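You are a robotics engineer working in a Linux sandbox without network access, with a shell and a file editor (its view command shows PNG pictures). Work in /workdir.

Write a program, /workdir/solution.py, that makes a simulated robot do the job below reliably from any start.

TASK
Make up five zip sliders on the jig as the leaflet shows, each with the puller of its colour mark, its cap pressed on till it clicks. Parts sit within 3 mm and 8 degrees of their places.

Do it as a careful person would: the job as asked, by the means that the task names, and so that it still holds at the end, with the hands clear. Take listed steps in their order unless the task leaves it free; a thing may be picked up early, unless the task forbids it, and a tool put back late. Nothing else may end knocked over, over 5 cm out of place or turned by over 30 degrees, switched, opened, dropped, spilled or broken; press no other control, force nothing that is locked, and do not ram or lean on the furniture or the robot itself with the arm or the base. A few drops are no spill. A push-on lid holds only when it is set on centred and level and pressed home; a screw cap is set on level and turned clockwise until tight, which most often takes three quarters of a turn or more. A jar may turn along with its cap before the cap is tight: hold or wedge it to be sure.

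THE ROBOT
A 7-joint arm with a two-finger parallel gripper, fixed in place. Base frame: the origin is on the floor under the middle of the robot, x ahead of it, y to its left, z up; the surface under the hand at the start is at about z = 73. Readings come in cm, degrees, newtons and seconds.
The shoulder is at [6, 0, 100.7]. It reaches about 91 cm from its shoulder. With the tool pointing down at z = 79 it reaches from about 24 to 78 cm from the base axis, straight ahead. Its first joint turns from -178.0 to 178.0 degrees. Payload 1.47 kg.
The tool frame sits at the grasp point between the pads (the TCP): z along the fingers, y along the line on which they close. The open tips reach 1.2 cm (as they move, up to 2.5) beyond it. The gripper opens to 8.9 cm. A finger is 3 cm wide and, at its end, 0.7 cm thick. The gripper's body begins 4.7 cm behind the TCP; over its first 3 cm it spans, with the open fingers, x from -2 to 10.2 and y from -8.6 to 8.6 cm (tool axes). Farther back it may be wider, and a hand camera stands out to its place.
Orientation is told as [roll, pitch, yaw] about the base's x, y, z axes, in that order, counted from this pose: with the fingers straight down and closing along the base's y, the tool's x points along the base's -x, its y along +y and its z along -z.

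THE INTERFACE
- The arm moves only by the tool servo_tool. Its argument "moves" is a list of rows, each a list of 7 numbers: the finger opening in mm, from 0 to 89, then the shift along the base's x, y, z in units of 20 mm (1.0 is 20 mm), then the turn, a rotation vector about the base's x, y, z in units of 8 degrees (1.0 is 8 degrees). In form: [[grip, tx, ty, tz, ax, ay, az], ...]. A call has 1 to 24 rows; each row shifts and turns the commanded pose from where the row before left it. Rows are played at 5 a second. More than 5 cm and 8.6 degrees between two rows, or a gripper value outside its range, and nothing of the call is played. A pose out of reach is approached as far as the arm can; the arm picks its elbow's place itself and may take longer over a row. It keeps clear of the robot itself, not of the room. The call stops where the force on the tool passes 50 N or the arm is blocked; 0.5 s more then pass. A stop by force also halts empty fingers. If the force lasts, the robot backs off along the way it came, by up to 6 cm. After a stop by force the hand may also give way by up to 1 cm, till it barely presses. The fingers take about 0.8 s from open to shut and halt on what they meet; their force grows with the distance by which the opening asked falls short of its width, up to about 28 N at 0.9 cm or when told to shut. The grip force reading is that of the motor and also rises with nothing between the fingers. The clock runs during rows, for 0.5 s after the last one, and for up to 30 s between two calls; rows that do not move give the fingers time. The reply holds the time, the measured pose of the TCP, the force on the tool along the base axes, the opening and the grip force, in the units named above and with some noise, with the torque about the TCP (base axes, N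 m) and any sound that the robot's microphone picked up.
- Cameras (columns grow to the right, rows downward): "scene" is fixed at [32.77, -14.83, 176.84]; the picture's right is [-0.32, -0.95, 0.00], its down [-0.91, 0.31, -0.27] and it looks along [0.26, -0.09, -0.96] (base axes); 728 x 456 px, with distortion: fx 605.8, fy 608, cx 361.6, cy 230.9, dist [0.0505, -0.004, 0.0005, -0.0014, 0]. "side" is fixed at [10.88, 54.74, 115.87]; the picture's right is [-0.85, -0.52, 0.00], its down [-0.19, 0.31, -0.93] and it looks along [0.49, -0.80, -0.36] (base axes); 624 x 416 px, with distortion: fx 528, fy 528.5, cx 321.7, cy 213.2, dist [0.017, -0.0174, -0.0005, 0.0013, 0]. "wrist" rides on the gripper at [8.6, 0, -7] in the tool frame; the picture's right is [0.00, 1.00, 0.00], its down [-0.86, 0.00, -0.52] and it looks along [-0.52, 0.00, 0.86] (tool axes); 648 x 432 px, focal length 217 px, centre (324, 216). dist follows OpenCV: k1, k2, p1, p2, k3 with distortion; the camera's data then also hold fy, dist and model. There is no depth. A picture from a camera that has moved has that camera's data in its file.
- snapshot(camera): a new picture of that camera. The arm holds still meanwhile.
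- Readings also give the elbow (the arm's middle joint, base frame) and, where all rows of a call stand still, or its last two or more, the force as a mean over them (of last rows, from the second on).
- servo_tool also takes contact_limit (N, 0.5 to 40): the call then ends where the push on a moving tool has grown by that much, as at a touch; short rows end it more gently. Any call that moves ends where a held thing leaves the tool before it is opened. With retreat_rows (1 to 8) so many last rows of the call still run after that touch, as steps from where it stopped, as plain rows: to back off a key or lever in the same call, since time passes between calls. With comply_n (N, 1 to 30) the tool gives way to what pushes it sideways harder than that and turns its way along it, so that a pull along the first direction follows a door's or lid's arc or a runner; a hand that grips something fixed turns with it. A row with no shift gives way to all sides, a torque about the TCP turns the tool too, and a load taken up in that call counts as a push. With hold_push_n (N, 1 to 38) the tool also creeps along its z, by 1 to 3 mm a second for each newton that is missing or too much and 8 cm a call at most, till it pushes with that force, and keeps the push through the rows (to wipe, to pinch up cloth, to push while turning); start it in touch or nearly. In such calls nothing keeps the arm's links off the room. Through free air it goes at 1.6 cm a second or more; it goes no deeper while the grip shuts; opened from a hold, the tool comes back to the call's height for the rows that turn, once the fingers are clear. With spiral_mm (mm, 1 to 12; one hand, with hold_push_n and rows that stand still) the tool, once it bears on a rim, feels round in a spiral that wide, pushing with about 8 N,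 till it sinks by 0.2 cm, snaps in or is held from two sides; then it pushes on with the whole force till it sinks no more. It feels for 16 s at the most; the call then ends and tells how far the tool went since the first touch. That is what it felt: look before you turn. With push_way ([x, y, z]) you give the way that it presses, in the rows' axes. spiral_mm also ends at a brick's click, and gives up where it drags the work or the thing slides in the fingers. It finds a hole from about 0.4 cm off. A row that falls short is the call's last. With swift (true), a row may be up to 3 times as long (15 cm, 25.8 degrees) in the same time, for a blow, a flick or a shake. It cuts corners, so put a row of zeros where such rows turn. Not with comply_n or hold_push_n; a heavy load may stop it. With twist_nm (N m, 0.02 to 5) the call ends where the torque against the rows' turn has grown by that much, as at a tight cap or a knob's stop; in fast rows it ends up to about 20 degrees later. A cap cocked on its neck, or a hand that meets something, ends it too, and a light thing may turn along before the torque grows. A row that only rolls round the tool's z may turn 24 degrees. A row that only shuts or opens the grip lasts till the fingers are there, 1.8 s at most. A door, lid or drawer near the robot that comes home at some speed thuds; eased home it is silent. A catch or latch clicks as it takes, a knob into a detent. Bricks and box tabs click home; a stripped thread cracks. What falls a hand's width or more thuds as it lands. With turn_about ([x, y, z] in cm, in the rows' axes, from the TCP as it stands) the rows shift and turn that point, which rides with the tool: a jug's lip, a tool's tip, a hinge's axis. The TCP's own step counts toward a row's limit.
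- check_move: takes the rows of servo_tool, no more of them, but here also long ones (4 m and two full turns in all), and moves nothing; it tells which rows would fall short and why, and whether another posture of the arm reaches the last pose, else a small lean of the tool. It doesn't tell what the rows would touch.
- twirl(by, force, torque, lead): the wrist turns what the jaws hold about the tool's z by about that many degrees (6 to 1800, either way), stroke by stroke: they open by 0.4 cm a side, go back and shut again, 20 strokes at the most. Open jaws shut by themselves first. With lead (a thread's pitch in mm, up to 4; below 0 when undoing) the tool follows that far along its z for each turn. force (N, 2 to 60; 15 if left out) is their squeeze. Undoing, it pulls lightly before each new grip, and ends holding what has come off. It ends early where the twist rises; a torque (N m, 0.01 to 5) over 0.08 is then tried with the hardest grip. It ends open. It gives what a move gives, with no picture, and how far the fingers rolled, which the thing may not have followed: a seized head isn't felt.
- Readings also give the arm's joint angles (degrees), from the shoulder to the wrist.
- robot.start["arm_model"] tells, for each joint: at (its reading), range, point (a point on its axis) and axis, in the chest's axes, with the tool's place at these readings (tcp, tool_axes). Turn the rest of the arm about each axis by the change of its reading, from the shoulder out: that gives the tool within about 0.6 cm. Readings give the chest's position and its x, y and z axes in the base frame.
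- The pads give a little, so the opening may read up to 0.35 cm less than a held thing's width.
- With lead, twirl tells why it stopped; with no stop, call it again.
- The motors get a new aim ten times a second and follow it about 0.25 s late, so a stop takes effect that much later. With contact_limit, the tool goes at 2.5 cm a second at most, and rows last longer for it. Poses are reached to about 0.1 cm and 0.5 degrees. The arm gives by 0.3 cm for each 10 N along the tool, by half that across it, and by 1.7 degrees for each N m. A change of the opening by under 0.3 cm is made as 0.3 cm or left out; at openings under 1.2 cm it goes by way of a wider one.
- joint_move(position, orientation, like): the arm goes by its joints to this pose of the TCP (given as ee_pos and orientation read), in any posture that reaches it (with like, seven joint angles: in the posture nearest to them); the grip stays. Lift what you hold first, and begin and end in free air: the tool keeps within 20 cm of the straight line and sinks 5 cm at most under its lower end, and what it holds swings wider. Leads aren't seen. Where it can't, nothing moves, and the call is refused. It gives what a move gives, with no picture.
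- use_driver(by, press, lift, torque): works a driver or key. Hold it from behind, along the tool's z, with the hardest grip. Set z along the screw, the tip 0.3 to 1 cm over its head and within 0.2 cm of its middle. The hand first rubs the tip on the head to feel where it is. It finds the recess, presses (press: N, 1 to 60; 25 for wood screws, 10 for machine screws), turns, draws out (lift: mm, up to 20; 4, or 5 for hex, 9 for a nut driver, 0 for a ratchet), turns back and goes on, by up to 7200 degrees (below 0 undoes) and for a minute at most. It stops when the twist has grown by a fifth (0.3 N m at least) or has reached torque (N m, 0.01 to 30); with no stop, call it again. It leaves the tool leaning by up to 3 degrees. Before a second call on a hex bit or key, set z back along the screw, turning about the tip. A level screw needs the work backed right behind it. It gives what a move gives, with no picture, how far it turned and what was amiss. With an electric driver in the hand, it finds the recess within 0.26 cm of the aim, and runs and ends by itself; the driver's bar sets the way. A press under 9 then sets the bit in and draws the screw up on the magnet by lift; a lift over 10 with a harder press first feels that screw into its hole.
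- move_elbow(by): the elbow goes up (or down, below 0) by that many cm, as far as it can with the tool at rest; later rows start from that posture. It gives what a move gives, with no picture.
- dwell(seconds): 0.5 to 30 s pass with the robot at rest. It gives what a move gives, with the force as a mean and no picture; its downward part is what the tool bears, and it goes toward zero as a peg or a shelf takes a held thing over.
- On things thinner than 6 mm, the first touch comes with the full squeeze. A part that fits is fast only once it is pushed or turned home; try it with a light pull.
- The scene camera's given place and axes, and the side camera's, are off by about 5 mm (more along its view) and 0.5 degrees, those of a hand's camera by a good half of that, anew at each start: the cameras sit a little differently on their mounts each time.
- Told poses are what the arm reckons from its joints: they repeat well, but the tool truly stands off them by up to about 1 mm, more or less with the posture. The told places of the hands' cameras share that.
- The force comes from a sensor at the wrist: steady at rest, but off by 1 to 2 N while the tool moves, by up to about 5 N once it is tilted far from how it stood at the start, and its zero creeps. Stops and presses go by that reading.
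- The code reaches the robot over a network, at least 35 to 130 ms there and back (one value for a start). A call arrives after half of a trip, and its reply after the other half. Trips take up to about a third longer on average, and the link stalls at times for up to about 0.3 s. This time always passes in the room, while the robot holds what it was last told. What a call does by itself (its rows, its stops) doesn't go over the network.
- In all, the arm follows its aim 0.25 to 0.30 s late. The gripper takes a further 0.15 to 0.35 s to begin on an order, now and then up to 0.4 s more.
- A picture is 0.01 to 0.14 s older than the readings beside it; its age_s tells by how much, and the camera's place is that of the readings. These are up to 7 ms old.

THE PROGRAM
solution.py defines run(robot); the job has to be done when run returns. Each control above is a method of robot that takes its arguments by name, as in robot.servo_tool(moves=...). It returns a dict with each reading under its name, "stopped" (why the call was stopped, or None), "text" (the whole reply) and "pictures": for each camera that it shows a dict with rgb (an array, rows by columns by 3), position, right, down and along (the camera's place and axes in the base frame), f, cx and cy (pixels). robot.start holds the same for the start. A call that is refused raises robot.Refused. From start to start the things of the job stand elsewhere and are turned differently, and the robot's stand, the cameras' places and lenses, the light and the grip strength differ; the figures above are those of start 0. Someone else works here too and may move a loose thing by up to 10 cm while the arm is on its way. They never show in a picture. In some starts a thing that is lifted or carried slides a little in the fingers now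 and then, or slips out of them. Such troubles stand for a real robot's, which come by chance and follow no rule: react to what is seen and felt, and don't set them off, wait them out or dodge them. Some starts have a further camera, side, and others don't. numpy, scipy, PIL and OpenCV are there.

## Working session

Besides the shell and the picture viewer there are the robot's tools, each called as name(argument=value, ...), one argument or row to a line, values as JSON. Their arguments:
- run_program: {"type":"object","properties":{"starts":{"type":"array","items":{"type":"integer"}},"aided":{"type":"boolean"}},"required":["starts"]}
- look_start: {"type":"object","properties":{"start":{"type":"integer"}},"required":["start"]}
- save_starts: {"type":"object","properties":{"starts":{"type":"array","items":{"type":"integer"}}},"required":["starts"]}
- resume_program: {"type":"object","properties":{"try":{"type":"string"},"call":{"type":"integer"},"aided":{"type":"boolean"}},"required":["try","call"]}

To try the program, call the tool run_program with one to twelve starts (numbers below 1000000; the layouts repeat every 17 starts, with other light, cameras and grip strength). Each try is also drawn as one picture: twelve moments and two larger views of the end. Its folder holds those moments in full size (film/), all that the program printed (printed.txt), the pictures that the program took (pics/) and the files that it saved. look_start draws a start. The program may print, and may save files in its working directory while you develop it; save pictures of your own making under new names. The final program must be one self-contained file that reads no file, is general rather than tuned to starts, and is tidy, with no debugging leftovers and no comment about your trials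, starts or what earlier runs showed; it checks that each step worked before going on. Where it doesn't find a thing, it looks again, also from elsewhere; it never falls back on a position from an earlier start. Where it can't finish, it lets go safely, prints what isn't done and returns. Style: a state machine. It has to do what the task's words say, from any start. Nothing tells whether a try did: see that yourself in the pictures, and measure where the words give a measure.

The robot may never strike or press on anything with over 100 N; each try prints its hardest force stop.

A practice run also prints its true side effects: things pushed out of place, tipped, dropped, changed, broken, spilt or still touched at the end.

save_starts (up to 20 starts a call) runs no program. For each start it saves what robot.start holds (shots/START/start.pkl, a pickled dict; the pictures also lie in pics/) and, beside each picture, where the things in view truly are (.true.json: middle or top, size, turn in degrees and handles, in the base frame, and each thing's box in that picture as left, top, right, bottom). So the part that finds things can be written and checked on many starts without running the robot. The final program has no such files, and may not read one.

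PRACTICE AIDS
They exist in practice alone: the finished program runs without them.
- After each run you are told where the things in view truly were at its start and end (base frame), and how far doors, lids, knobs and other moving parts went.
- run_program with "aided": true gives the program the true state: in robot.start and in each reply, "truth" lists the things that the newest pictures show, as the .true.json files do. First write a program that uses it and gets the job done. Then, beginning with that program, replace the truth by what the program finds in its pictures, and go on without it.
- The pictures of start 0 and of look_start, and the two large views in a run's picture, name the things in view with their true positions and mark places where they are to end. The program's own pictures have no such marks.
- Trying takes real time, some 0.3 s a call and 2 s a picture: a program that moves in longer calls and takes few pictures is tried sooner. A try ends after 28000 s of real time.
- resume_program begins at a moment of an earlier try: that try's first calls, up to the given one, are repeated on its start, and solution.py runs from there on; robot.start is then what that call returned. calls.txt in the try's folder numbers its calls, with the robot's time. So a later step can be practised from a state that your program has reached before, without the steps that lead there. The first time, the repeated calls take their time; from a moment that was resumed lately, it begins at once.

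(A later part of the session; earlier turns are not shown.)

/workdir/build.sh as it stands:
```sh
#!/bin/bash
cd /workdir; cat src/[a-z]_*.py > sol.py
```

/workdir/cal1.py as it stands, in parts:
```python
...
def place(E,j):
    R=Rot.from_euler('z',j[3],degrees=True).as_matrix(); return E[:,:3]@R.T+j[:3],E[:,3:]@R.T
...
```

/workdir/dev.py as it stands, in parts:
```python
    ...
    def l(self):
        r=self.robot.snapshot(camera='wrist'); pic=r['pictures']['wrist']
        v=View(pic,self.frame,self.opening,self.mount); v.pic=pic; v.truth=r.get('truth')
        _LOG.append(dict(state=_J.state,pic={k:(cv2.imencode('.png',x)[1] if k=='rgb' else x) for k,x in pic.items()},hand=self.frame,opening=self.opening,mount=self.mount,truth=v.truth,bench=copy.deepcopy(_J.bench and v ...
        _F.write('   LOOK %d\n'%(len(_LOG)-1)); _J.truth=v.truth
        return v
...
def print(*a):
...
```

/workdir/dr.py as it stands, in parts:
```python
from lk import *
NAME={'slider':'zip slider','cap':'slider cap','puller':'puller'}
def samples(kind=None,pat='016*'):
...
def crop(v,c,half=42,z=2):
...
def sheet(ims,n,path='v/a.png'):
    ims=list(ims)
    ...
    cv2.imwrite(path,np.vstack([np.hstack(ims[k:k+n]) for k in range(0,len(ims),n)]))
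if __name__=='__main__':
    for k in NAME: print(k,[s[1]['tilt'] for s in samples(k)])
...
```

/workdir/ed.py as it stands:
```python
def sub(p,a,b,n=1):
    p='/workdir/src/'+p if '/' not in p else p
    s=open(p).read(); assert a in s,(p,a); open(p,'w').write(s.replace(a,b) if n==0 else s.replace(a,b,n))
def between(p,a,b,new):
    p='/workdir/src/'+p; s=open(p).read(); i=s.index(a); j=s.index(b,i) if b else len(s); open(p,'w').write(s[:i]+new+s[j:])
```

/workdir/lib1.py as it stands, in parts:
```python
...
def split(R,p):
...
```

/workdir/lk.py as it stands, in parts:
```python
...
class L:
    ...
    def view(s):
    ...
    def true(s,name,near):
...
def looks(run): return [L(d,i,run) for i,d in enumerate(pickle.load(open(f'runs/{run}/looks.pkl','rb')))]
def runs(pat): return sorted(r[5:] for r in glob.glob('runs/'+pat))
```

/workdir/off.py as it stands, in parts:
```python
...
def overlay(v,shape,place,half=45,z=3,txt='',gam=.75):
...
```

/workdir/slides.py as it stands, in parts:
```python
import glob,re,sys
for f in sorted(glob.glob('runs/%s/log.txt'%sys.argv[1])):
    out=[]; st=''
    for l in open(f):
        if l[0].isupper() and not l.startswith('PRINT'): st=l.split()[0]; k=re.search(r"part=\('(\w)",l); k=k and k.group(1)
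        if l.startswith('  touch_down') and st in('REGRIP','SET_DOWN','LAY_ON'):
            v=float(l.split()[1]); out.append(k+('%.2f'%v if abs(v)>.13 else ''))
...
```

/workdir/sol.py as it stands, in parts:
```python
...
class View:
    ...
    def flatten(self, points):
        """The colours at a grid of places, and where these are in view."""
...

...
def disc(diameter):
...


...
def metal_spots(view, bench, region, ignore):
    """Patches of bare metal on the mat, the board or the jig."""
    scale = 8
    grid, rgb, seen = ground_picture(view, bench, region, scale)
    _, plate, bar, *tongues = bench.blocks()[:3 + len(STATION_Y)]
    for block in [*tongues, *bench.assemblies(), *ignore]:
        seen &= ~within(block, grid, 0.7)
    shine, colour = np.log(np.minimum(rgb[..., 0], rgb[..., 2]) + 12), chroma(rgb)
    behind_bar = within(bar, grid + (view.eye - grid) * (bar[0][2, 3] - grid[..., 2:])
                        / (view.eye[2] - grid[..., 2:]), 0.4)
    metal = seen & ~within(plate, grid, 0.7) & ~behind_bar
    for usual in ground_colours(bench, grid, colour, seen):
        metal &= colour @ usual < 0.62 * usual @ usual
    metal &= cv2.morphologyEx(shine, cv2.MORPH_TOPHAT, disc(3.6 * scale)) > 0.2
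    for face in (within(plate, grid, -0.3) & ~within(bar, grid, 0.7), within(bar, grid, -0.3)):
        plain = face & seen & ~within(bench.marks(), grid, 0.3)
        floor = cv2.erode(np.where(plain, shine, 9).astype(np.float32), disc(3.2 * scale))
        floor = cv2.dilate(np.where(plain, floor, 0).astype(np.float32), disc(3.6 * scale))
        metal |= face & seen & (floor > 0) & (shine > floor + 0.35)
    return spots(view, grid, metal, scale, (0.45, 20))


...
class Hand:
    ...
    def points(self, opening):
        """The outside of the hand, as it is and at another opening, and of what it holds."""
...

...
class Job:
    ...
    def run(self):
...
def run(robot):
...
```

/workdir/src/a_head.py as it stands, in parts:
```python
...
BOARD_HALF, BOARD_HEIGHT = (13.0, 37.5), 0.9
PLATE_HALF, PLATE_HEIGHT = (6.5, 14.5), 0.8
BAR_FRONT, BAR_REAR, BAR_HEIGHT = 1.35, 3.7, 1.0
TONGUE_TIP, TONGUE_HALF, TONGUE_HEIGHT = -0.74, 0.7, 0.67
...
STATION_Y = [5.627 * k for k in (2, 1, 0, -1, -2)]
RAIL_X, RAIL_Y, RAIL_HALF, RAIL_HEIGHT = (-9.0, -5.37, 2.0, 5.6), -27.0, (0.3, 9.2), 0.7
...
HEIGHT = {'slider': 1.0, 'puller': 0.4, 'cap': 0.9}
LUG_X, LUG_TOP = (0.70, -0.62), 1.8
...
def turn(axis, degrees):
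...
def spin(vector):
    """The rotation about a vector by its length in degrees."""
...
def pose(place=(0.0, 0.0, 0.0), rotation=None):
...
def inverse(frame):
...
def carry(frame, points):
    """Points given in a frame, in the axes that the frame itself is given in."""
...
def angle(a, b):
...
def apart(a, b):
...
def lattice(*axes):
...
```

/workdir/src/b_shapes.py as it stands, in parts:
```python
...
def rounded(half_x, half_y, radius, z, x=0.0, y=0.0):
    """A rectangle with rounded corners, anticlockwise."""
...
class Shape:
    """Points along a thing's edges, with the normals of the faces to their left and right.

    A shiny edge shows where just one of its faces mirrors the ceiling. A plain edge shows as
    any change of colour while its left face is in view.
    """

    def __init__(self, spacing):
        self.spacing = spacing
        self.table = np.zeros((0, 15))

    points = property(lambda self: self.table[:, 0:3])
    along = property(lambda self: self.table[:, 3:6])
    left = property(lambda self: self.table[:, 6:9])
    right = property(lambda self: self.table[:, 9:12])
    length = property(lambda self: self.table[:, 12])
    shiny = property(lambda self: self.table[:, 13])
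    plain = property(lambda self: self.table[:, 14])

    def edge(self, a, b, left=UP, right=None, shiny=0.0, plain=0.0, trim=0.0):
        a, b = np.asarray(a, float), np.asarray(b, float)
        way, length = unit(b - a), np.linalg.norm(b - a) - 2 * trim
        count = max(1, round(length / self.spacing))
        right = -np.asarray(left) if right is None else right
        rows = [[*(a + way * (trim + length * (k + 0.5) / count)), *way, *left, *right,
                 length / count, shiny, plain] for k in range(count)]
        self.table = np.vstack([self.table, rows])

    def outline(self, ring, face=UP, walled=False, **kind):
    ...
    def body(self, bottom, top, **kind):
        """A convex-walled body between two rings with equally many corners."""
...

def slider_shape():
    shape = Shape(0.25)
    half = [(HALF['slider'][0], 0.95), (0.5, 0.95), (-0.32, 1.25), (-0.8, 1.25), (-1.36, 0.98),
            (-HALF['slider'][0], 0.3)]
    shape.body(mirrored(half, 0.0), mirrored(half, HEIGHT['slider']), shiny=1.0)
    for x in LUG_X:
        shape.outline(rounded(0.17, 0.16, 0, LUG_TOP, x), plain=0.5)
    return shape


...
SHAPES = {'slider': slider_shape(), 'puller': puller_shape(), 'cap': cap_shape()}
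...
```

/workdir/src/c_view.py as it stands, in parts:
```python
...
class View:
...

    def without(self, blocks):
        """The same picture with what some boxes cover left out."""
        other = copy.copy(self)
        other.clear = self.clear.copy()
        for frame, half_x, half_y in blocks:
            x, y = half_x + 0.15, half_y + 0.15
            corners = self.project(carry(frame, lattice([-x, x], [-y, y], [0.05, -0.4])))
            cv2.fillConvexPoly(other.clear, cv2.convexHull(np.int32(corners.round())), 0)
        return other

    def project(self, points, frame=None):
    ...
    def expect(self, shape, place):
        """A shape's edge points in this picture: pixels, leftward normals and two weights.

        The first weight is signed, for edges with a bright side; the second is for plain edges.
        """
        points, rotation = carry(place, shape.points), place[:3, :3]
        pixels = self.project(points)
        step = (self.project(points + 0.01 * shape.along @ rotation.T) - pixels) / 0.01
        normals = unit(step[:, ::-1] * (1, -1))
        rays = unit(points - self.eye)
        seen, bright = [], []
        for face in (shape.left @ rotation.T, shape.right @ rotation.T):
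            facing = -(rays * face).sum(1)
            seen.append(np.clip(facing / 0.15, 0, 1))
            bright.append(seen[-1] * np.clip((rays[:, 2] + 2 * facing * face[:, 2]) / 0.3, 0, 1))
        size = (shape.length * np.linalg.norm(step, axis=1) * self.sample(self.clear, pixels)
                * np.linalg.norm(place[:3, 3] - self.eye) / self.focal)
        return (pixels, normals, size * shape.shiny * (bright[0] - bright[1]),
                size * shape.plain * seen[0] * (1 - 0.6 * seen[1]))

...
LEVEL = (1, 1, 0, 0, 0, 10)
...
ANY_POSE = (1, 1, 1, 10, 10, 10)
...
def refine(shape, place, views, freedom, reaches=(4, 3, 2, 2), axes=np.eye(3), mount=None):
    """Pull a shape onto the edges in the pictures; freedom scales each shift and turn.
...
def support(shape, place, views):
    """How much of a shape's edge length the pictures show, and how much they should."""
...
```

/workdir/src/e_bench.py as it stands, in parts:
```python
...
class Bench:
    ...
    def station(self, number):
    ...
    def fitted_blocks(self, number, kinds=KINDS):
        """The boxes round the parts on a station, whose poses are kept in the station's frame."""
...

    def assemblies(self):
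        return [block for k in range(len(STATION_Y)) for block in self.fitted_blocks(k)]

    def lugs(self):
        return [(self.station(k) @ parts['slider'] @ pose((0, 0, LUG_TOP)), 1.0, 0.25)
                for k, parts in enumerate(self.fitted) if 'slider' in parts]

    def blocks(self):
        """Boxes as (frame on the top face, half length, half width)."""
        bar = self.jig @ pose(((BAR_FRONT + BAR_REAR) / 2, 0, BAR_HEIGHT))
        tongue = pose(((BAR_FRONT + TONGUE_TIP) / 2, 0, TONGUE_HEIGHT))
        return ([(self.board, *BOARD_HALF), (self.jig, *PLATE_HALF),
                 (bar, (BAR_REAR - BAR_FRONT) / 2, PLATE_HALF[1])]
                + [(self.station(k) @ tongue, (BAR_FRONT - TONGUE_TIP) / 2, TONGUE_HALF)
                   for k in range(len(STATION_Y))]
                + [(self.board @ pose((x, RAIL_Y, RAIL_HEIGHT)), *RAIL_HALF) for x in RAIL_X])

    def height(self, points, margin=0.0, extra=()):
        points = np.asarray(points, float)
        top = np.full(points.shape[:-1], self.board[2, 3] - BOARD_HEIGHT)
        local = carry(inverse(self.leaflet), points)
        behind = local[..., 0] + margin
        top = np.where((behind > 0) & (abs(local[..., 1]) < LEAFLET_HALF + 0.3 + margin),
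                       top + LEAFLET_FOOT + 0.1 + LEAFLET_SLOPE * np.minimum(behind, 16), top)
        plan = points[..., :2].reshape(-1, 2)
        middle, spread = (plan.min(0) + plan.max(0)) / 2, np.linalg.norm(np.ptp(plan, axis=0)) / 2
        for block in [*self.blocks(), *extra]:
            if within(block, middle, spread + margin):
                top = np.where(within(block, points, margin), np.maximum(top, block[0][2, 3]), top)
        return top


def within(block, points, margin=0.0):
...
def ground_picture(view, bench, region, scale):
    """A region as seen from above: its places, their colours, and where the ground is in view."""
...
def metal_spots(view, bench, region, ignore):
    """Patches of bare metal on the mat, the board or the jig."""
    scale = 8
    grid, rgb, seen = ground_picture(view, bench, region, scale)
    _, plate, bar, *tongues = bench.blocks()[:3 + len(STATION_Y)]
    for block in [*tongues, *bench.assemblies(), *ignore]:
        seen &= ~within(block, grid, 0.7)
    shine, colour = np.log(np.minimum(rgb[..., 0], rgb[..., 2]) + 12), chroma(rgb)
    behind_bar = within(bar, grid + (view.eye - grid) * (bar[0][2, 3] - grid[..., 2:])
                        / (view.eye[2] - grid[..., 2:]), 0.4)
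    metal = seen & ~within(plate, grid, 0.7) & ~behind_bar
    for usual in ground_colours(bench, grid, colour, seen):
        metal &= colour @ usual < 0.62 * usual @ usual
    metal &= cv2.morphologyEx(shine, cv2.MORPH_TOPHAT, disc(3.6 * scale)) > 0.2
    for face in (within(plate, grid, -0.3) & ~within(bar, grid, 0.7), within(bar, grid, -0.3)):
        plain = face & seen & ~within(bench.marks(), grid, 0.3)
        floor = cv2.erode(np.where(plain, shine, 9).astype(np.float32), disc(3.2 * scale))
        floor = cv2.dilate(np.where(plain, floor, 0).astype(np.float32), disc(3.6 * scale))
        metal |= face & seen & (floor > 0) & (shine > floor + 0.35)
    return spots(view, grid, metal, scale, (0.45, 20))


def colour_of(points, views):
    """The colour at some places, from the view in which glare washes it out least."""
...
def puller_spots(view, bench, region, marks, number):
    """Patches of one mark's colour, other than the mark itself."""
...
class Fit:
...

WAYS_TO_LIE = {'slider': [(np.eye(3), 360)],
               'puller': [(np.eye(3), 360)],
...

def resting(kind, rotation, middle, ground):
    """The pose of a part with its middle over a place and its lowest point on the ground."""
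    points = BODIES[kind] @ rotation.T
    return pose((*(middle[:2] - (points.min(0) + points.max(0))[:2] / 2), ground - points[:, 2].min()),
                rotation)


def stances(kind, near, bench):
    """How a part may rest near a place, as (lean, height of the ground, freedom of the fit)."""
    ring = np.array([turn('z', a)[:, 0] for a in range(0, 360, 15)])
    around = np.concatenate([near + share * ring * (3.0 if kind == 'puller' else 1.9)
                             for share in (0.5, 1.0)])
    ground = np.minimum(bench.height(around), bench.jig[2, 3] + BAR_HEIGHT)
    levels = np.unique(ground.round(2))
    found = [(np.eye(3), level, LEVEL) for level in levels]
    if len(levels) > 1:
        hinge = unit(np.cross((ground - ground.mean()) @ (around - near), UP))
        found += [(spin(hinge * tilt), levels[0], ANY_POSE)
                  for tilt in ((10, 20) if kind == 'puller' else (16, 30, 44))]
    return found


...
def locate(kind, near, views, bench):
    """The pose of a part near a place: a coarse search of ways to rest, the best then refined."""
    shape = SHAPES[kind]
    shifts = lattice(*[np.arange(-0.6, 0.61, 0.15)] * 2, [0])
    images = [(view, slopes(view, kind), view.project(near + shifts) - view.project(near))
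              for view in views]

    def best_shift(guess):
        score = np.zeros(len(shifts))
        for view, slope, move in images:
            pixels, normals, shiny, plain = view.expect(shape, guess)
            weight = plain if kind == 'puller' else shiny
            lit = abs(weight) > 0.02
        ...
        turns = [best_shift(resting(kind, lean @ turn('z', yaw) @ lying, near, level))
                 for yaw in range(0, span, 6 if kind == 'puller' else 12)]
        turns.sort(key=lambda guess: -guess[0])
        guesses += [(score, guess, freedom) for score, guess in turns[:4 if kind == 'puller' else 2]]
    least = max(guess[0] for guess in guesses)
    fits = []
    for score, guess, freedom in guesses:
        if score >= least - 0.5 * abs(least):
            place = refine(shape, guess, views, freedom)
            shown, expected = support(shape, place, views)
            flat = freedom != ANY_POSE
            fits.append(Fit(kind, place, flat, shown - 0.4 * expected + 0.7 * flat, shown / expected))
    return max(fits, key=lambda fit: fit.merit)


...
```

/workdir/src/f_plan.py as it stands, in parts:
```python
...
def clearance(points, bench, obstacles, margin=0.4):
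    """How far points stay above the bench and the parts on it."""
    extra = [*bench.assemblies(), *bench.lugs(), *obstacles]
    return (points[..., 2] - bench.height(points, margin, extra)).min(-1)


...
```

View /workdir/v/a.png

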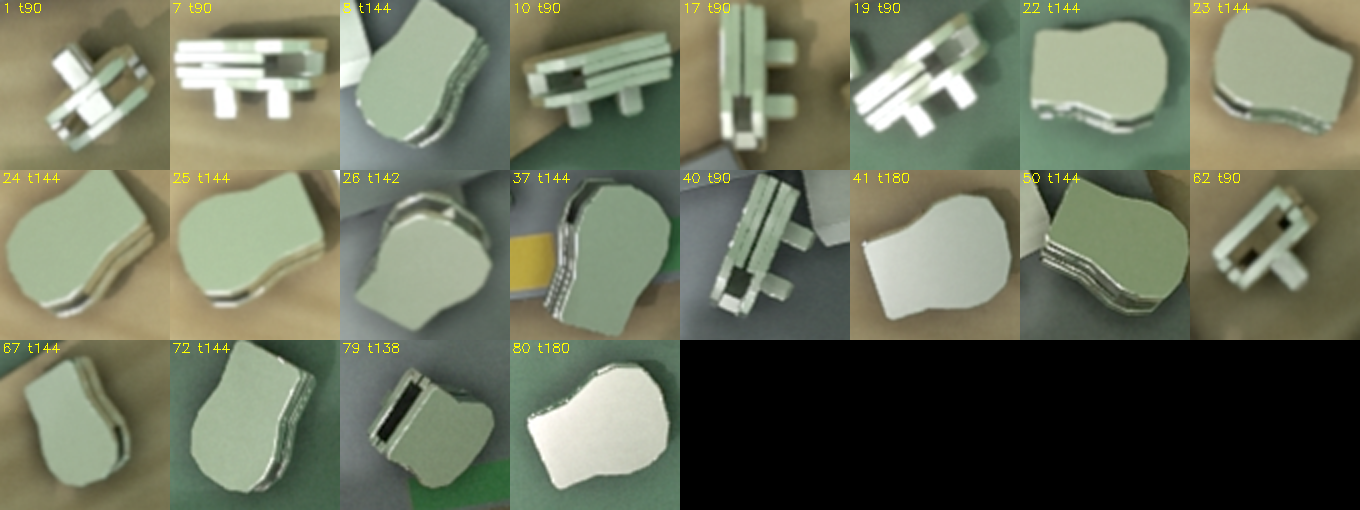

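```bash
cd /workdir; python - <<'E'
from ed import *
between('e_bench.py',"WAYS_TO_LIE = {","def resting",'''# How a part may lie on level ground, with the span of headings that then look different.
WAYS_TO_LIE = {'slider': [(np.eye(3), 360), (turn('x', 180), 360)]
               + [(turn('xy', (side * roll, pitch)), 360) for side in (1, -1)
                  for roll, pitch in ((90, 9), (143, 5))]
               + [(turn('y', pitch), 360) for pitch in (90, -90)],
               'puller': [(np.eye(3), 360)],
               'cap': [(np.eye(3), 180), (turn('x', 180), 180), (turn('y', 90), 90)]}


''')
sub('b_shapes.py','''        shape.outline(rounded(0.17, 0.16, 0, LUG_TOP, x), plain=0.5)
''','''        shape.outline(rounded(0.17, 0.16, 0, LUG_TOP, x), plain=0.5)
        shape.body(rounded(0.25, 0.24, 0, HEIGHT['slider'], x), rounded(0.23, 0.22, 0, LUG_TOP, x), shiny=0.5)
''')
E
./build.sh; cat > ev.py <<'E'
# evaluate identification on all close looks
from dr import *
import sys,time,pickle,os
from multiprocessing import Pool
def cases():
    out=[]
    for k,t,L in samples():
        out.append((k,t,L))
    for r in runs('01[12]*'):
        L=looks(r); i=0
        while i<len(L)-2:
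            T=L[i:i+3]
            if all(x.state=='LOCATE' for x in T) and S.angle(T[0].hand[:3,2],-S.UP)>=0 and (T[1].part[1]==T[2].part[1]).all() and not (T[0].part[1]==T[1].part[1]).all() and S.apart(T[0].part[1],T[1].part[1])<2:
                tr=[t for t in T[1].truth if 'jig' not in t['name']]; t=min(tr,key=lambda t:S.apart(t['centre'],T[1].part[1]))
                if S.apart(t['centre'],T[1].part[1])<1.5: out.append(('puller' if 'puller' in t['name'] else 'slider' if t['name']=='zip slider' else 'cap',t,T))
                i+=3
            else: i+=1
    return out
def ident(kind,near,views,B):
    kinds=['puller'] if kind=='puller' else ['slider','cap']
    return max((S.locate(k,near,views,B) for k in kinds),key=lambda f:f.merit)
def one(n):
    k,t,L=C[n]; B=L[0].B; c=np.array(t['centre']); V=[l.view for l in L]; t0=time.time()
    reg=(S.pose(np.r_[c[:2],74]),13,13)
    if k=='puller':
        num=['red','yel','gre','blu','ora'].index(t['name'][:3]); sp=S.puller_spots(V[0],B,reg,L[0].marks,num)
    else: sp=S.metal_spots(V[0],B,reg,[])
    sp=[s for s in sp if S.apart(s[0],c)<2]
    if not sp: return n,None,None,0
    near=min(sp,key=lambda s:S.apart(s[0],c))[0]
    f1=ident(k,near,V[:1],B); f3=ident(k,f1.middle,V,B)
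    return n,f1,f3,time.time()-t0
def verdict(k,t,f):
    mid=S.carry(f.place,(0,0,{'slider':.9,'cap':.45,'puller':.2}[f.kind])); e=np.linalg.norm(mid-t['centre']); tilt=S.angle(f.place[:3,2],S.UP)
    dt=abs(tilt-t['tilt'])
    if k=='puller': dt=min(dt,abs(180-tilt-t['tilt']))
    if k=='cap': dt=min(dt,abs(abs(90-tilt)-t['tilt']),abs(90-tilt-t['tilt']),abs(180-tilt-t['tilt']),abs(90+tilt-t['tilt']),abs(90+abs(90-tilt)-t['tilt']),abs(180-abs(90-tilt)-t['tilt']))
    return f.kind==k and e<.4 and dt<10,e,tilt
if __name__=='__main__':
    C=cases(); want=sys.argv[1] if len(sys.argv)>1 else None
    idx=[n for n,c in enumerate(C) if want in(None,c[0])]
    with Pool(os.cpu_count()) as p: R=p.map(one,idx,4)
    ims=[]; good=0; nf=0; ms=[]
    for n,f1,f3,dt in R:
        k,t,L=C[n]
        if f1 is None: print(n,L[0].run,L[0].i,k,t['tilt'],t['centre'],'NO SPOT'); continue
        ok,e,tilt=verdict(k,t,f3); ms.append(f3.match); nf+=(t['tilt']==0 and not f3.flat)
        if ok and f3.match>=.55 and f1.match>=.42 and f1.merit>=.5: good+=1; continue
        print(n,L[0].run[4:],L[0].i,k,t['tilt'],'| f1 %s %.2f %.1f | f3 %s tilt %.0f e %.2f m %.2f %.1f'%(f1.kind,f1.match,f1.merit,f3.kind,tilt,e,f3.match,f3.merit))
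        ims+=[overlay(l.view,S.SHAPES[f3.kind],f3.place,45,2,'%d t%d'%(n,t['tilt'])) for l in L[:2]]
    print('good',good,'of',len(R),'level called leaning',nf,'time max %.1f mean %.1f'%(max(r[3] for r in R),np.mean([r[3] for r in R])),'match',np.percentile(ms,[2,10,50]))
    if ims: sheet(ims[:48],8)
E
nproc; export OMP_NUM_THREADS=1 OPENBLAS_NUM_THREADS=1; time python ev.py slider
```

```text
Shell command timed out.
Tool interaction exceeded 880.0 seconds.
```

```bash

```

```text
(no output)
```

```bash
cd /workdir; pkill -f ev.py; nproc; free -g | head -2; cat /sys/fs/cgroup/memory.max /sys/fs/cgroup/cpu.max 2>/dev/null; du -sh runs/012_start1/looks.pkl
```

```text
2
               total        used        free      shared  buff/cache   available
Mem:               3           0           3           0           0           3
70M	runs/012_start1/looks.pkl
```

```bash
cd /workdir; mkdir -p cases; cat > mkcases.py <<'E'
from dr import *
import sys,pickle,os
def save(k,t,T):
    pickle.dump((k,t,[{a:b for a,b in vars(l).items() if a!='_v'} for l in T]),open('cases/%s_%s_%03d.pkl'%(k,T[0].run,T[0].i),'wb'))
for r in runs(sys.argv[1]):
    L=looks(r); i=0
    while i<len(L)-2:
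        T=L[i:i+3]
        if all(x.state=='DROP' for x in T):
            t=T[0].true(NAME[T[0].part[0]],T[0].part[1]); i+=3
            if t: save(T[0].part[0],t,T)
        elif all(x.state=='LOCATE' for x in T) and (T[1].part[1]==T[2].part[1]).all() and not (T[0].part[1]==T[1].part[1]).all() and S.apart(T[0].part[1],T[1].part[1])<2:
            tr=[t for t in T[1].truth if 'jig' not in t['name']]; t=min(tr,key=lambda t:S.apart(t['centre'],T[1].part[1]))
            if S.apart(t['centre'],T[1].part[1])<1.5: save('puller' if 'puller' in t['name'] else 'slider' if t['name']=='zip slider' else 'cap',t,T)
            i+=3
        else: i+=1
E
timeout 200 python mkcases.py '01[126]*'; ls cases | cut -d_ -f1 | uniq -c
python - <<'E'
s=open('/workdir/ev.py').read()
a=s.index('def cases():'); b=s.index('def ident(')
s=s[:a]+'''import glob
cv2.setNumThreads(1)
def load(p):
    k,t,T=pickle.load(open(p,'rb')); return k,t,[lk.L(d,d['i'],d['run']) for d in T]
import lk
'''+s[b:]
s=s.replace('k,t,L=C[n]','k,t,L=load(n)').replace("C=cases(); want=sys.argv[1] if len(sys.argv)>1 else None\n    idx=[n for n,c in enumerate(C) if want in(None,c[0])]","idx=sorted(glob.glob('cases/%s.pkl'%sys.argv[1]))[::int(sys.argv[2]) if len(sys.argv)>2 else 1]")
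s=s.replace("print(n,L[0].run,L[0].i,k,","print(n[6:-4],").replace("print(n,L[0].run[4:],L[0].i,k,","print(n[6:-4],").replace("'%d t%d'%(n,t['tilt'])","'%s t%d'%(n.split('start')[1][:-4],t['tilt'])")
open('/workdir/ev.py','w').write(s)
E
export OMP_NUM_THREADS=1 OPENBLAS_NUM_THREADS=1; time timeout 500 python ev.py 'slider_016*'
```

```text
    128 cap
    138 puller
    209 slider
slider_016_start12_034 11 | f1 cap 0.61 1.3 | f3 cap tilt 90 e 1.63 m 0.47 0.9
slider_016_start12_094 144 | f1 slider 0.60 3.3 | f3 slider tilt 143 e 0.19 m 0.52 2.3
slider_016_start12_101 144 | f1 slider 0.58 2.7 | f3 slider tilt 143 e 0.19 m 0.50 1.8
slider_016_start12_106 144 | f1 slider 0.61 2.9 | f3 slider tilt 143 e 0.20 m 0.52 1.9
slider_016_start12_111 144 | f1 slider 0.60 3.1 | f3 slider tilt 143 e 0.22 m 0.54 2.4
slider_016_start3_093 144 | f1 cap 0.45 1.0 | f3 cap tilt 51 e 2.89 m 0.45 0.1
slider_016_start5_043 0 | f1 cap 0.68 1.6 | f3 cap tilt 0 e 0.80 m 0.40 0.7
slider_016_start7_054 21 [59.7, 7.9, 75.3] NO SPOT
slider_016_start7_080 0 | f1 cap 0.52 1.5 | f3 cap tilt 0 e 1.30 m 0.38 0.5
slider_016_start7_091 144 | f1 slider 0.63 3.7 | f3 slider tilt 143 e 0.17 m 0.54 2.2
slider_016_start8_080 138 | f1 cap 0.49 1.2 | f3 cap tilt 90 e 0.61 m 0.25 -0.0
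slider_016_start8_130 21 [64.4, 1.1, 76.1] NO SPOT
good 74 of 86 level called leaning 1 time max 2.1 mean 1.0 match [0.39 0.54 0.76]
real	0m44.694s
user	1m23.514s
sys	0m0.899s
```

View /workdir/v/a.png

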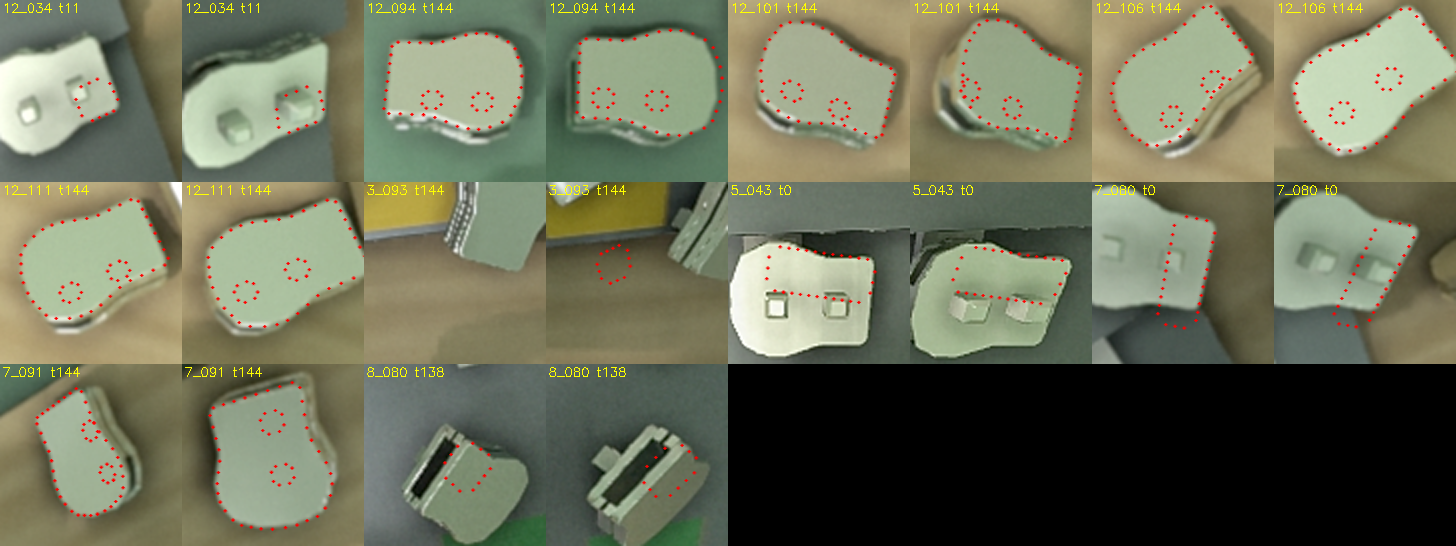

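```bash
cd /workdir; python - <<'E'
from ed import *
sub('b_shapes.py','''    any change of colour while its left face is in view.
    """

    def __init__(self, spacing):
        self.spacing = spacing
''','''    any change of colour while its left face is in view. The core is a box within the thing,
    given by two corners, that hides the edges behind it.
    """

    def __init__(self, spacing, core=None):
        self.spacing, self.core = spacing, core
''')
sub('b_shapes.py','''    def edge(self, a, b,''','''    def hidden(self, eye):
        if self.core is None:
            return np.zeros(len(self.table), bool)
        crossings = (np.array(self.core)[:, None] - self.points) / (eye - self.points + 1e-9)
        return np.maximum(crossings.min(0).max(1), 0) < crossings.max(0).min(1)

    def edge(self, a, b,''')
sub('b_shapes.py',"""def slider_shape():
    shape = Shape(0.25)""","""def slider_shape():
    shape = Shape(0.25, core=((-1.3, -0.92, 0.05), (1.55, 0.92, 0.95)))""")
sub('c_view.py','''                * np.linalg.norm(place[:3, 3] - self.eye) / self.focal)
''','''                * np.linalg.norm(place[:3, 3] - self.eye) / self.focal)
        size[shape.hidden(carry(inverse(place), self.eye))] = 0
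''')
sub('c_view.py','''    def without(self, blocks):
        """The same picture with what some boxes cover left out."""''','''    def without(self, blocks, depth=0.4, margin=0.15):
        """The same picture with what some boxes cover left out."""''')
sub('c_view.py','''            x, y = half_x + 0.15, half_y + 0.15
            corners = self.project(carry(frame, lattice([-x, x], [-y, y], [0.05, -0.4])))''','''            x, y = half_x + margin, half_y + margin
            corners = self.project(carry(frame, lattice([-x, x], [-y, y], [0.05, -depth])))''')
sub('e_bench.py','''               + [(turn('y', pitch), 360) for pitch in (90, -90)],''','''               + [(turn('y', pitch), 360) for pitch in (90, -90, 138, -138)],''')
between('e_bench.py','''    def assemblies(self):''','''    def height(self''','''    def assemblies(self):
        lugs = [(self.station(k) @ parts['slider'] @ pose((0, 0, LUG_TOP)), 1.0, 0.25)
                for k, parts in enumerate(self.fitted) if 'slider' in parts]
        return [block for k in range(len(STATION_Y)) for block in self.fitted_blocks(k)] + lugs

    def tongues(self):
        tongue = pose(((BAR_FRONT + TONGUE_TIP) / 2, 0, TONGUE_HEIGHT))
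        return [(self.station(k) @ tongue, (BAR_FRONT - TONGUE_TIP) / 2, TONGUE_HALF)
                for k in range(len(STATION_Y))]

    def blocks(self):
        """Boxes as (frame on the top face, half length, half width)."""
        bar = self.jig @ pose(((BAR_FRONT + BAR_REAR) / 2, 0, BAR_HEIGHT))
        return ([(self.board, *BOARD_HALF), (self.jig, *PLATE_HALF),
                 (bar, (BAR_REAR - BAR_FRONT) / 2, PLATE_HALF[1]), *self.tongues()]
                + [(self.board @ pose((x, RAIL_Y, RAIL_HEIGHT)), *RAIL_HALF) for x in RAIL_X])

    def bare(self, view):
        """A picture with the tongues and the fitted parts left out."""
        return view.without(self.tongues(), TONGUE_HEIGHT, 0.2).without(self.assemblies(), 1.0, 0.25)

''')
sub('f_plan.py','''    extra = [*bench.assemblies(), *bench.lugs(), *obstacles]
    return (points[..., 2] - bench.height(points, margin, extra)).min(-1)''','''    return (points[..., 2] - bench.height(points, margin, [*bench.assemblies(), *obstacles])).min(-1)''')
sub('e_bench.py','''    grid, rgb, seen = ground_picture(view, bench, region, scale)
    _, plate, bar, *tongues = bench.blocks()[:3 + len(STATION_Y)]
    for block in [*tongues, *bench.assemblies(), *ignore]:
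''','''    grid, rgb, seen = ground_picture(bench.bare(view), bench, region, scale)
    _, plate, bar = bench.blocks()[:3]
    for block in ignore:
''')
sub('e_bench.py','''    ground = np.minimum(bench.height(around), bench.jig[2, 3] + BAR_HEIGHT)
    levels = np.unique(ground.round(2))
''','''    ground = np.minimum(bench.height(around, 0, bench.assemblies()), bench.jig[2, 3] + 2.5)
    levels = np.unique(ground.round(2))
''')
sub('e_bench.py','''    shifts = lattice(*[np.arange(-0.6, 0.61, 0.15)] * 2, [0])
''','''    doubt = 1.35 if within((bench.jig, *PLATE_HALF), near, 2.0) else 0.6
    shifts = lattice(*[np.arange(-doubt, doubt + 0.01, 0.15)] * 2, [0])
    views = [bench.bare(view) for view in views]
''')
sub('e_bench.py','''            place = refine(shape, guess, views, freedom)
            shown, expected = support(shape, place, views)
            flat = freedom != ANY_POSE
            fits.append(Fit(kind, place, flat, shown - 0.4 * expected + 0.7 * flat, shown / expected))''','''            flat = freedom != ANY_POSE and (kind != 'slider' or guess[2, 2] > 0.99)
            place = refine(shape, guess, views, LEVEL if flat else ANY_POSE)
            shown, expected = support(shape, place, views)
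            merit = shown - 0.4 * expected + flat * max(0.7, 0.08 * expected)
            fits.append(Fit(kind, place, flat, merit, shown / expected))''')
E
./build.sh; export OMP_NUM_THREADS=1 OPENBLAS_NUM_THREADS=1; time timeout 500 python ev.py 'slider_016*'
```

```text
slider_016_start12_034 11 | f1 slider 0.86 5.2 | f3 slider tilt 170 e 0.73 m 0.91 4.6
slider_016_start12_069 90 | f1 slider 0.85 3.3 | f3 slider tilt 140 e 1.44 m 0.36 -0.1
slider_016_start7_054 21 [59.7, 7.9, 75.3] NO SPOT
slider_016_start8_130 21 [64.4, 1.1, 76.1] NO SPOT
good 82 of 86 level called leaning 1 time max 4.6 mean 1.9 match [0.61 0.71 0.78]
real	1m24.754s
user	2m39.648s
sys	0m1.258s
```

View /workdir/v/a.png

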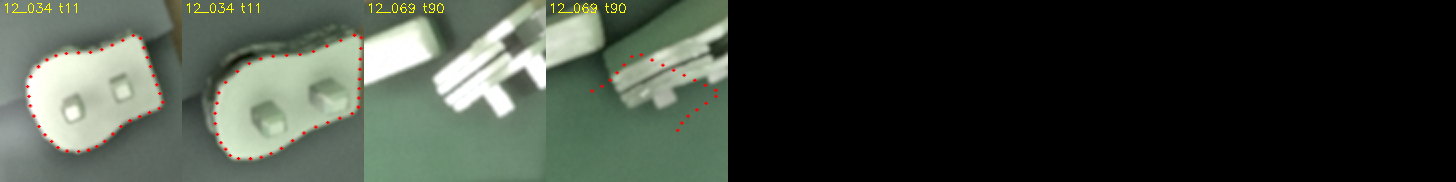

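```bash
cd /workdir; cat > t23.py <<'E'
from ev import *
for p in sys.argv[1:]:
    n,f1,f3,_=one('cases/%s.pkl'%p); k,t,L=load(n); V=[l.view for l in L]; sh=S.SHAPES[f1.kind]
    print(t, f1.middle, S.angle(f1.place[:3,2],S.UP), f3.middle)
    P=S.refine(sh,f1.place,V,S.ANY_POSE,(6,4,3,2,2)); print(S.support(sh,P,V),S.carry(P,(0,0,.5)),S.angle(P[:3,2],S.UP))
    ims=[overlay(v,sh,Q,55,3) for Q in (f1.place,P) for v in V]
    sheet(ims,3)
E
export OMP_NUM_THREADS=1; timeout 100 python t23.py slider_016_start12_034 slider_016_start12_069
```

```text
{'name': 'zip slider', 'centre': [64.9, -24.4, 76.4], 'size': [2.5, 3.2, 1.8], 'yaw': 179.0, 'tilt': 11, 'foot_top_z': [75.3, 77.5]} [ 65.07 -24.28  76.13] 9.529795926152588 [ 65.07 -24.3   76.11]
(np.float64(12.931452799218365), np.float64(16.494784014622258)) [ 65.07 -24.29  76.11] 10.063935926980788
{'name': 'zip slider', 'centre': [49.8, -9.7, 74.2], 'size': [2.5, 3.2, 1.8], 'yaw': 111.0, 'tilt': 90, 'foot_top_z': [72.7, 75.7]} [49.86 -7.31 74.23] 123.6234064478067 [49.54 -8.28 75.24]
(np.float64(2.474939759245736), np.float64(7.314546856420854)) [49.79 -7.38 74.52] 126.09173127293522
```

View /workdir/v/a.png

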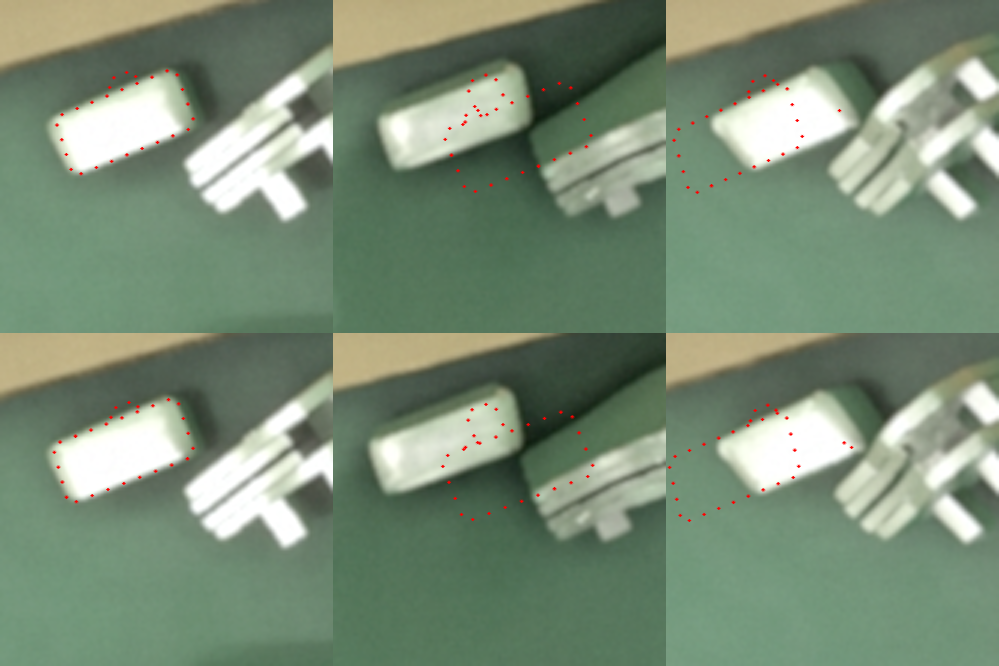

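```bash
cd /workdir; python - <<'E'
from ed import *
sub('e_bench.py','''    doubt = 1.35 if within((bench.jig, *PLATE_HALF), near, 2.0) else 0.6
    shifts = lattice(*[np.arange(-doubt, doubt + 0.01, 0.15)] * 2, [0])
''','''    shifts = lattice(*[np.linspace(-1.35, 1.35, 19)] * 2, [0])
''')
sub('e_bench.py','''        found += [(spin(hinge * tilt), levels[0], ANY_POSE)
                  for tilt in ((10, 20) if kind == 'puller' else (16, 30, 44))]
''','''        found += [(spin(hinge * tilt), levels[0], ANY_POSE)
                  for tilt in ((10, 20) if kind == 'puller' else (16, 30, 44))]
        found += [(spin(hinge * 10), level, ANY_POSE) for level in levels[1:-1]]
''')
E
./build.sh; cat > t24.py <<'E'
from ev import *
ims=[]
for p in sys.argv[1:]:
    k,t,L=load('cases/%s.pkl'%p); c=np.array(t['centre']); v=L[0].view
    print(t,[(a.round(1),round(b,1)) for a,b in S.metal_spots(v,L[0].B,(S.pose(np.r_[c[:2],74]),13,13),[])])
    ims+=[crop(l.view,c,75,2) for l in L[:2]]
sheet(ims,4)
E
export OMP_NUM_THREADS=1; timeout 100 python t24.py slider_016_start7_054 slider_016_start8_130
```

```text
{'name': 'zip slider', 'centre': [59.7, 7.9, 75.3], 'size': [2.5, 3.2, 1.8], 'yaw': 172.0, 'tilt': 21, 'foot_top_z': [73.9, 76.7]} [(array([49.2,  2. , 74.7]), np.float64(12.2)), (array([53.8,  7.5, 74.9]), np.float64(2.9))]
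{'name': 'zip slider', 'centre': [64.4, 1.1, 76.1], 'size': [2.5, 3.2, 1.8], 'yaw': 147.0, 'tilt': 21, 'foot_top_z': [74.6, 77.6]} [(array([ 57.3, -10.8,  75.7]), np.float64(0.8)), (array([62.1,  1.5, 76.7]), np.float64(0.7))]
```

View /workdir/v/a.png

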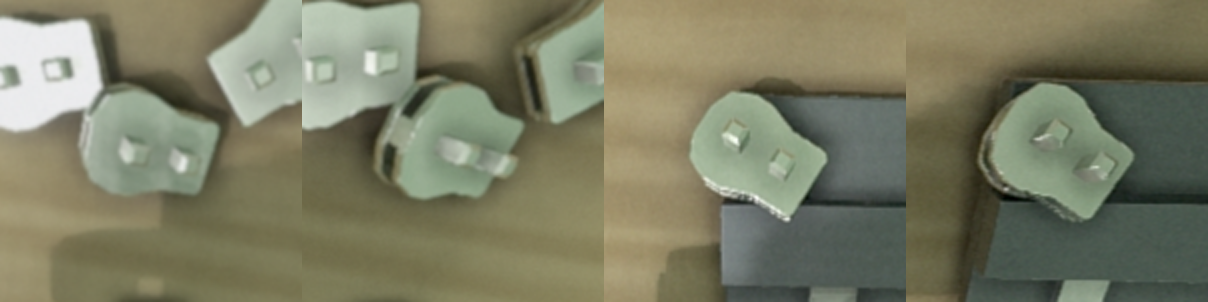

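```bash
cd /workdir; cat > sp.py <<'E'
# false and missed metal spots on and round the jig
from dr import *
import sys,inspect
cv2.setNumThreads(1)
src=inspect.getsource(S.metal_spots); F={}
for name,(a,b) in {'old':(3.2,3.6),'5':(5,5.4),'6.4':(6.4,6.8)}.items():
    d=dict(S.__dict__); exec(src.replace('astype(np.float32), disc(3.2','astype(np.float32), disc(%s'%a).replace('astype(np.float32), disc(3.6','astype(np.float32), disc(%s'%b),d); F[name]=d['metal_spots']
R={k:[0,0,0] for k in F}; ims=[]; n=0
for r in runs(sys.argv[1]):
    for l in looks(r)[11::int(sys.argv[2])]:
        if l.state not in('LOCATE','SURVEY','DROP','FIND') or l.opening<8: continue
        B=l.B; v=l.view; J=(B.jig,8,16)
        if S.apart(v.eye,B.jig[:3,3])>22: continue
        n+=1; pb=[(S.pose(t['centre'],S.turn('z',t['yaw']+90)),2.65,.8) for t in l.truth if 'puller' in t['name'] and not any(S.apart(t['centre'],b[0][:3,3])<.5 for b in B.assemblies())]
        T=[t['centre'] for t in l.truth if t['name'] in('zip slider','slider cap') and not any(S.apart(t['centre'],b[0][:3,3])<.5 for b in B.assemblies())]
        vis=[c for c in T if S.within(J,np.array(c)) and v.flatten(np.array([[c]])+S.lattice([-1,1],[-1,1],[0]))[1].all() and S.apart(c,v.eye)<12]
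        for k,f in F.items():
            sp=[s for s in f(v,B,(B.jig,10,18),pb) if S.within(J,s[0])]
            false=[s for s in sp if min([9]+[S.apart(s[0],c) for c in T])>2.5]; miss=[c for c in vis if min([9]+[S.apart(s[0],c) for s in sp])>1.6]
            R[k][0]+=len(false); R[k][1]+=len(miss); R[k][2]+=len(vis)
            if k==sys.argv[3]:
                for s in false[:1]: im=crop(v,s[0],42,2); cv2.putText(im,'F %.1f %s %d'%(s[1],r[9:],l.i),(2,12),0,.45,(0,255,255)); cv2.circle(im,(85,85),3,(0,0,255)); ims.append(im)
                for c in miss: im=crop(v,c,42,2); cv2.putText(im,'MISS %s %d'%(r[9:],l.i),(2,12),0,.45,(0,0,255)); ims.append(im)
        del l._v
print(n,R); sheet(ims[::max(1,len(ims)//40)][:40],8)
E
export OMP_NUM_THREADS=1; time timeout 550 python sp.py '01[26]*' 3 5
```

```text
286 {'old': [29, 7, 88], '5': [81, 8, 88], '6.4': [110, 12, 88]}
real	0m32.978s
user	0m32.077s
sys	0m0.820s
```

View /workdir/v/a.png

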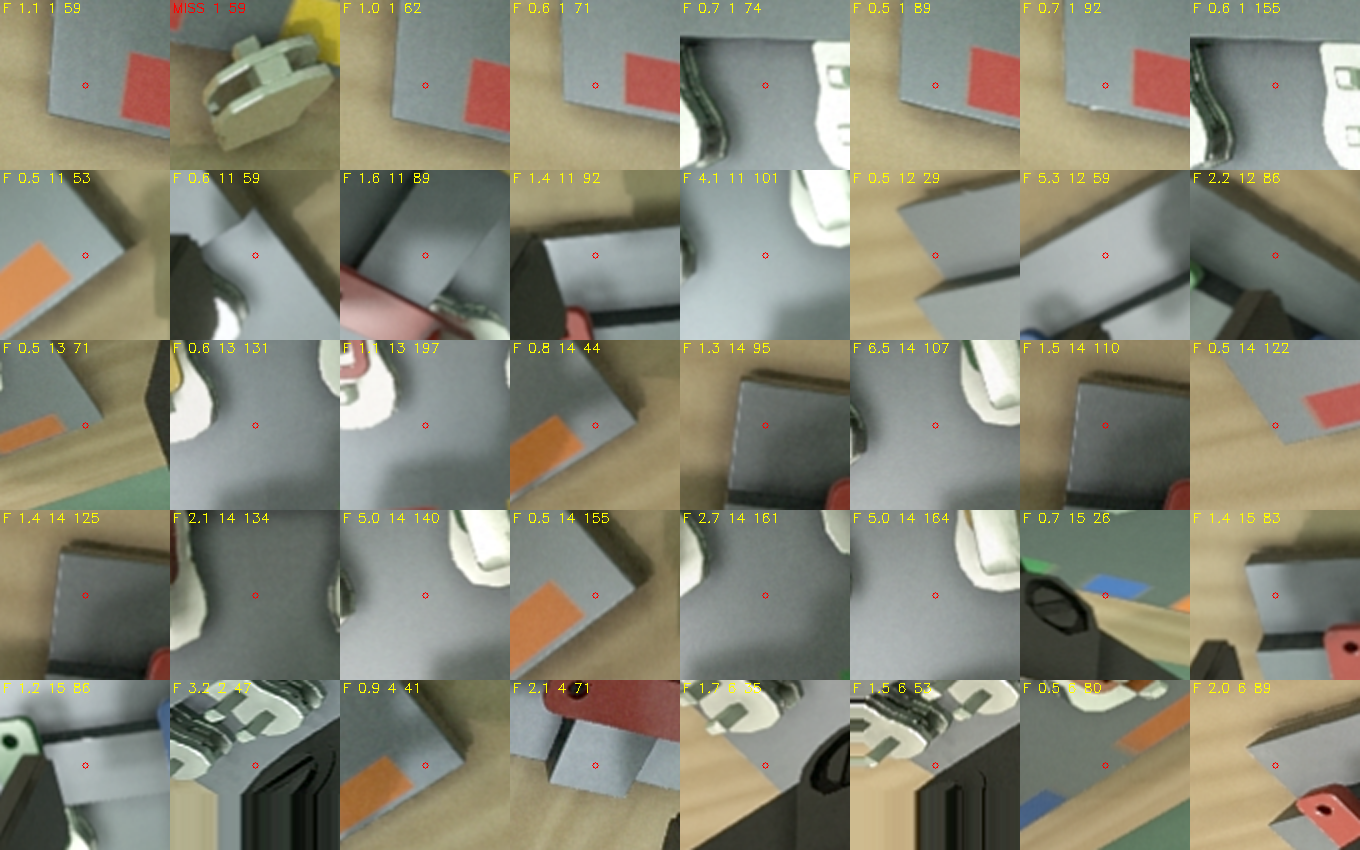

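```bash
cd /workdir; sed -i "s/{'old':(3.2,3.6),'5':(5,5.4),'6.4':(6.4,6.8)}/{'old':(3.2,3.6)}/; s/for s in false\[:1\]:/for s in false[:int(sys.argv[4])]:/" sp.py; export OMP_NUM_THREADS=1; timeout 550 python sp.py '01[26]*' 1 old 0
```

```text
843 {'old': [110, 26, 271]}
```

View /workdir/v/a.png

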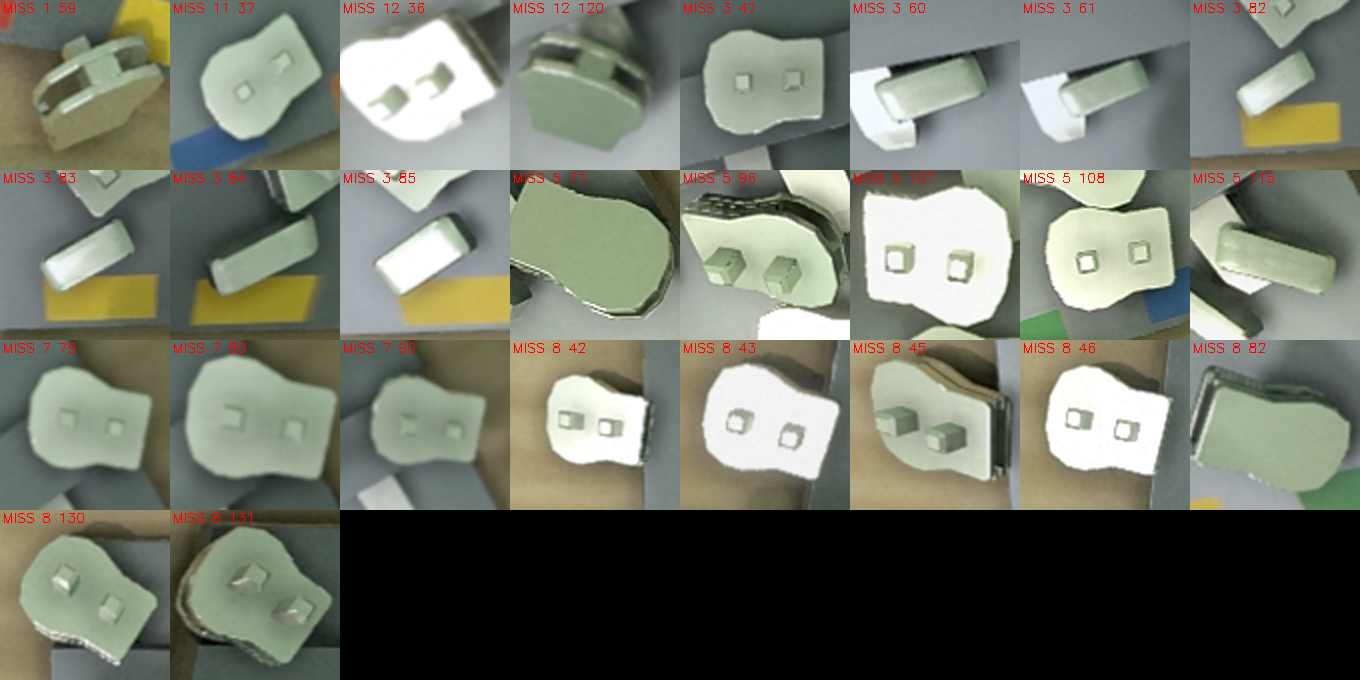

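```bash
cd /workdir; python - <<'E'
from ed import *
sub('e_bench.py','''        metal |= face & seen & (floor > 0) & (shine > floor + 0.35)
''','''        metal |= face & seen & (floor > 0) & (shine > floor + 0.35)
        if plain.any():
            tint = colour - np.median(colour[plain], 0)
            metal |= plain & (tint[..., 1] > 0.14) & (tint[..., 0] < 0.05)
''')
E
./build.sh; export OMP_NUM_THREADS=1; timeout 550 python sp.py '01[26]*' 1 old 1
```

```text
843 {'old': [109, 20, 271]}
```

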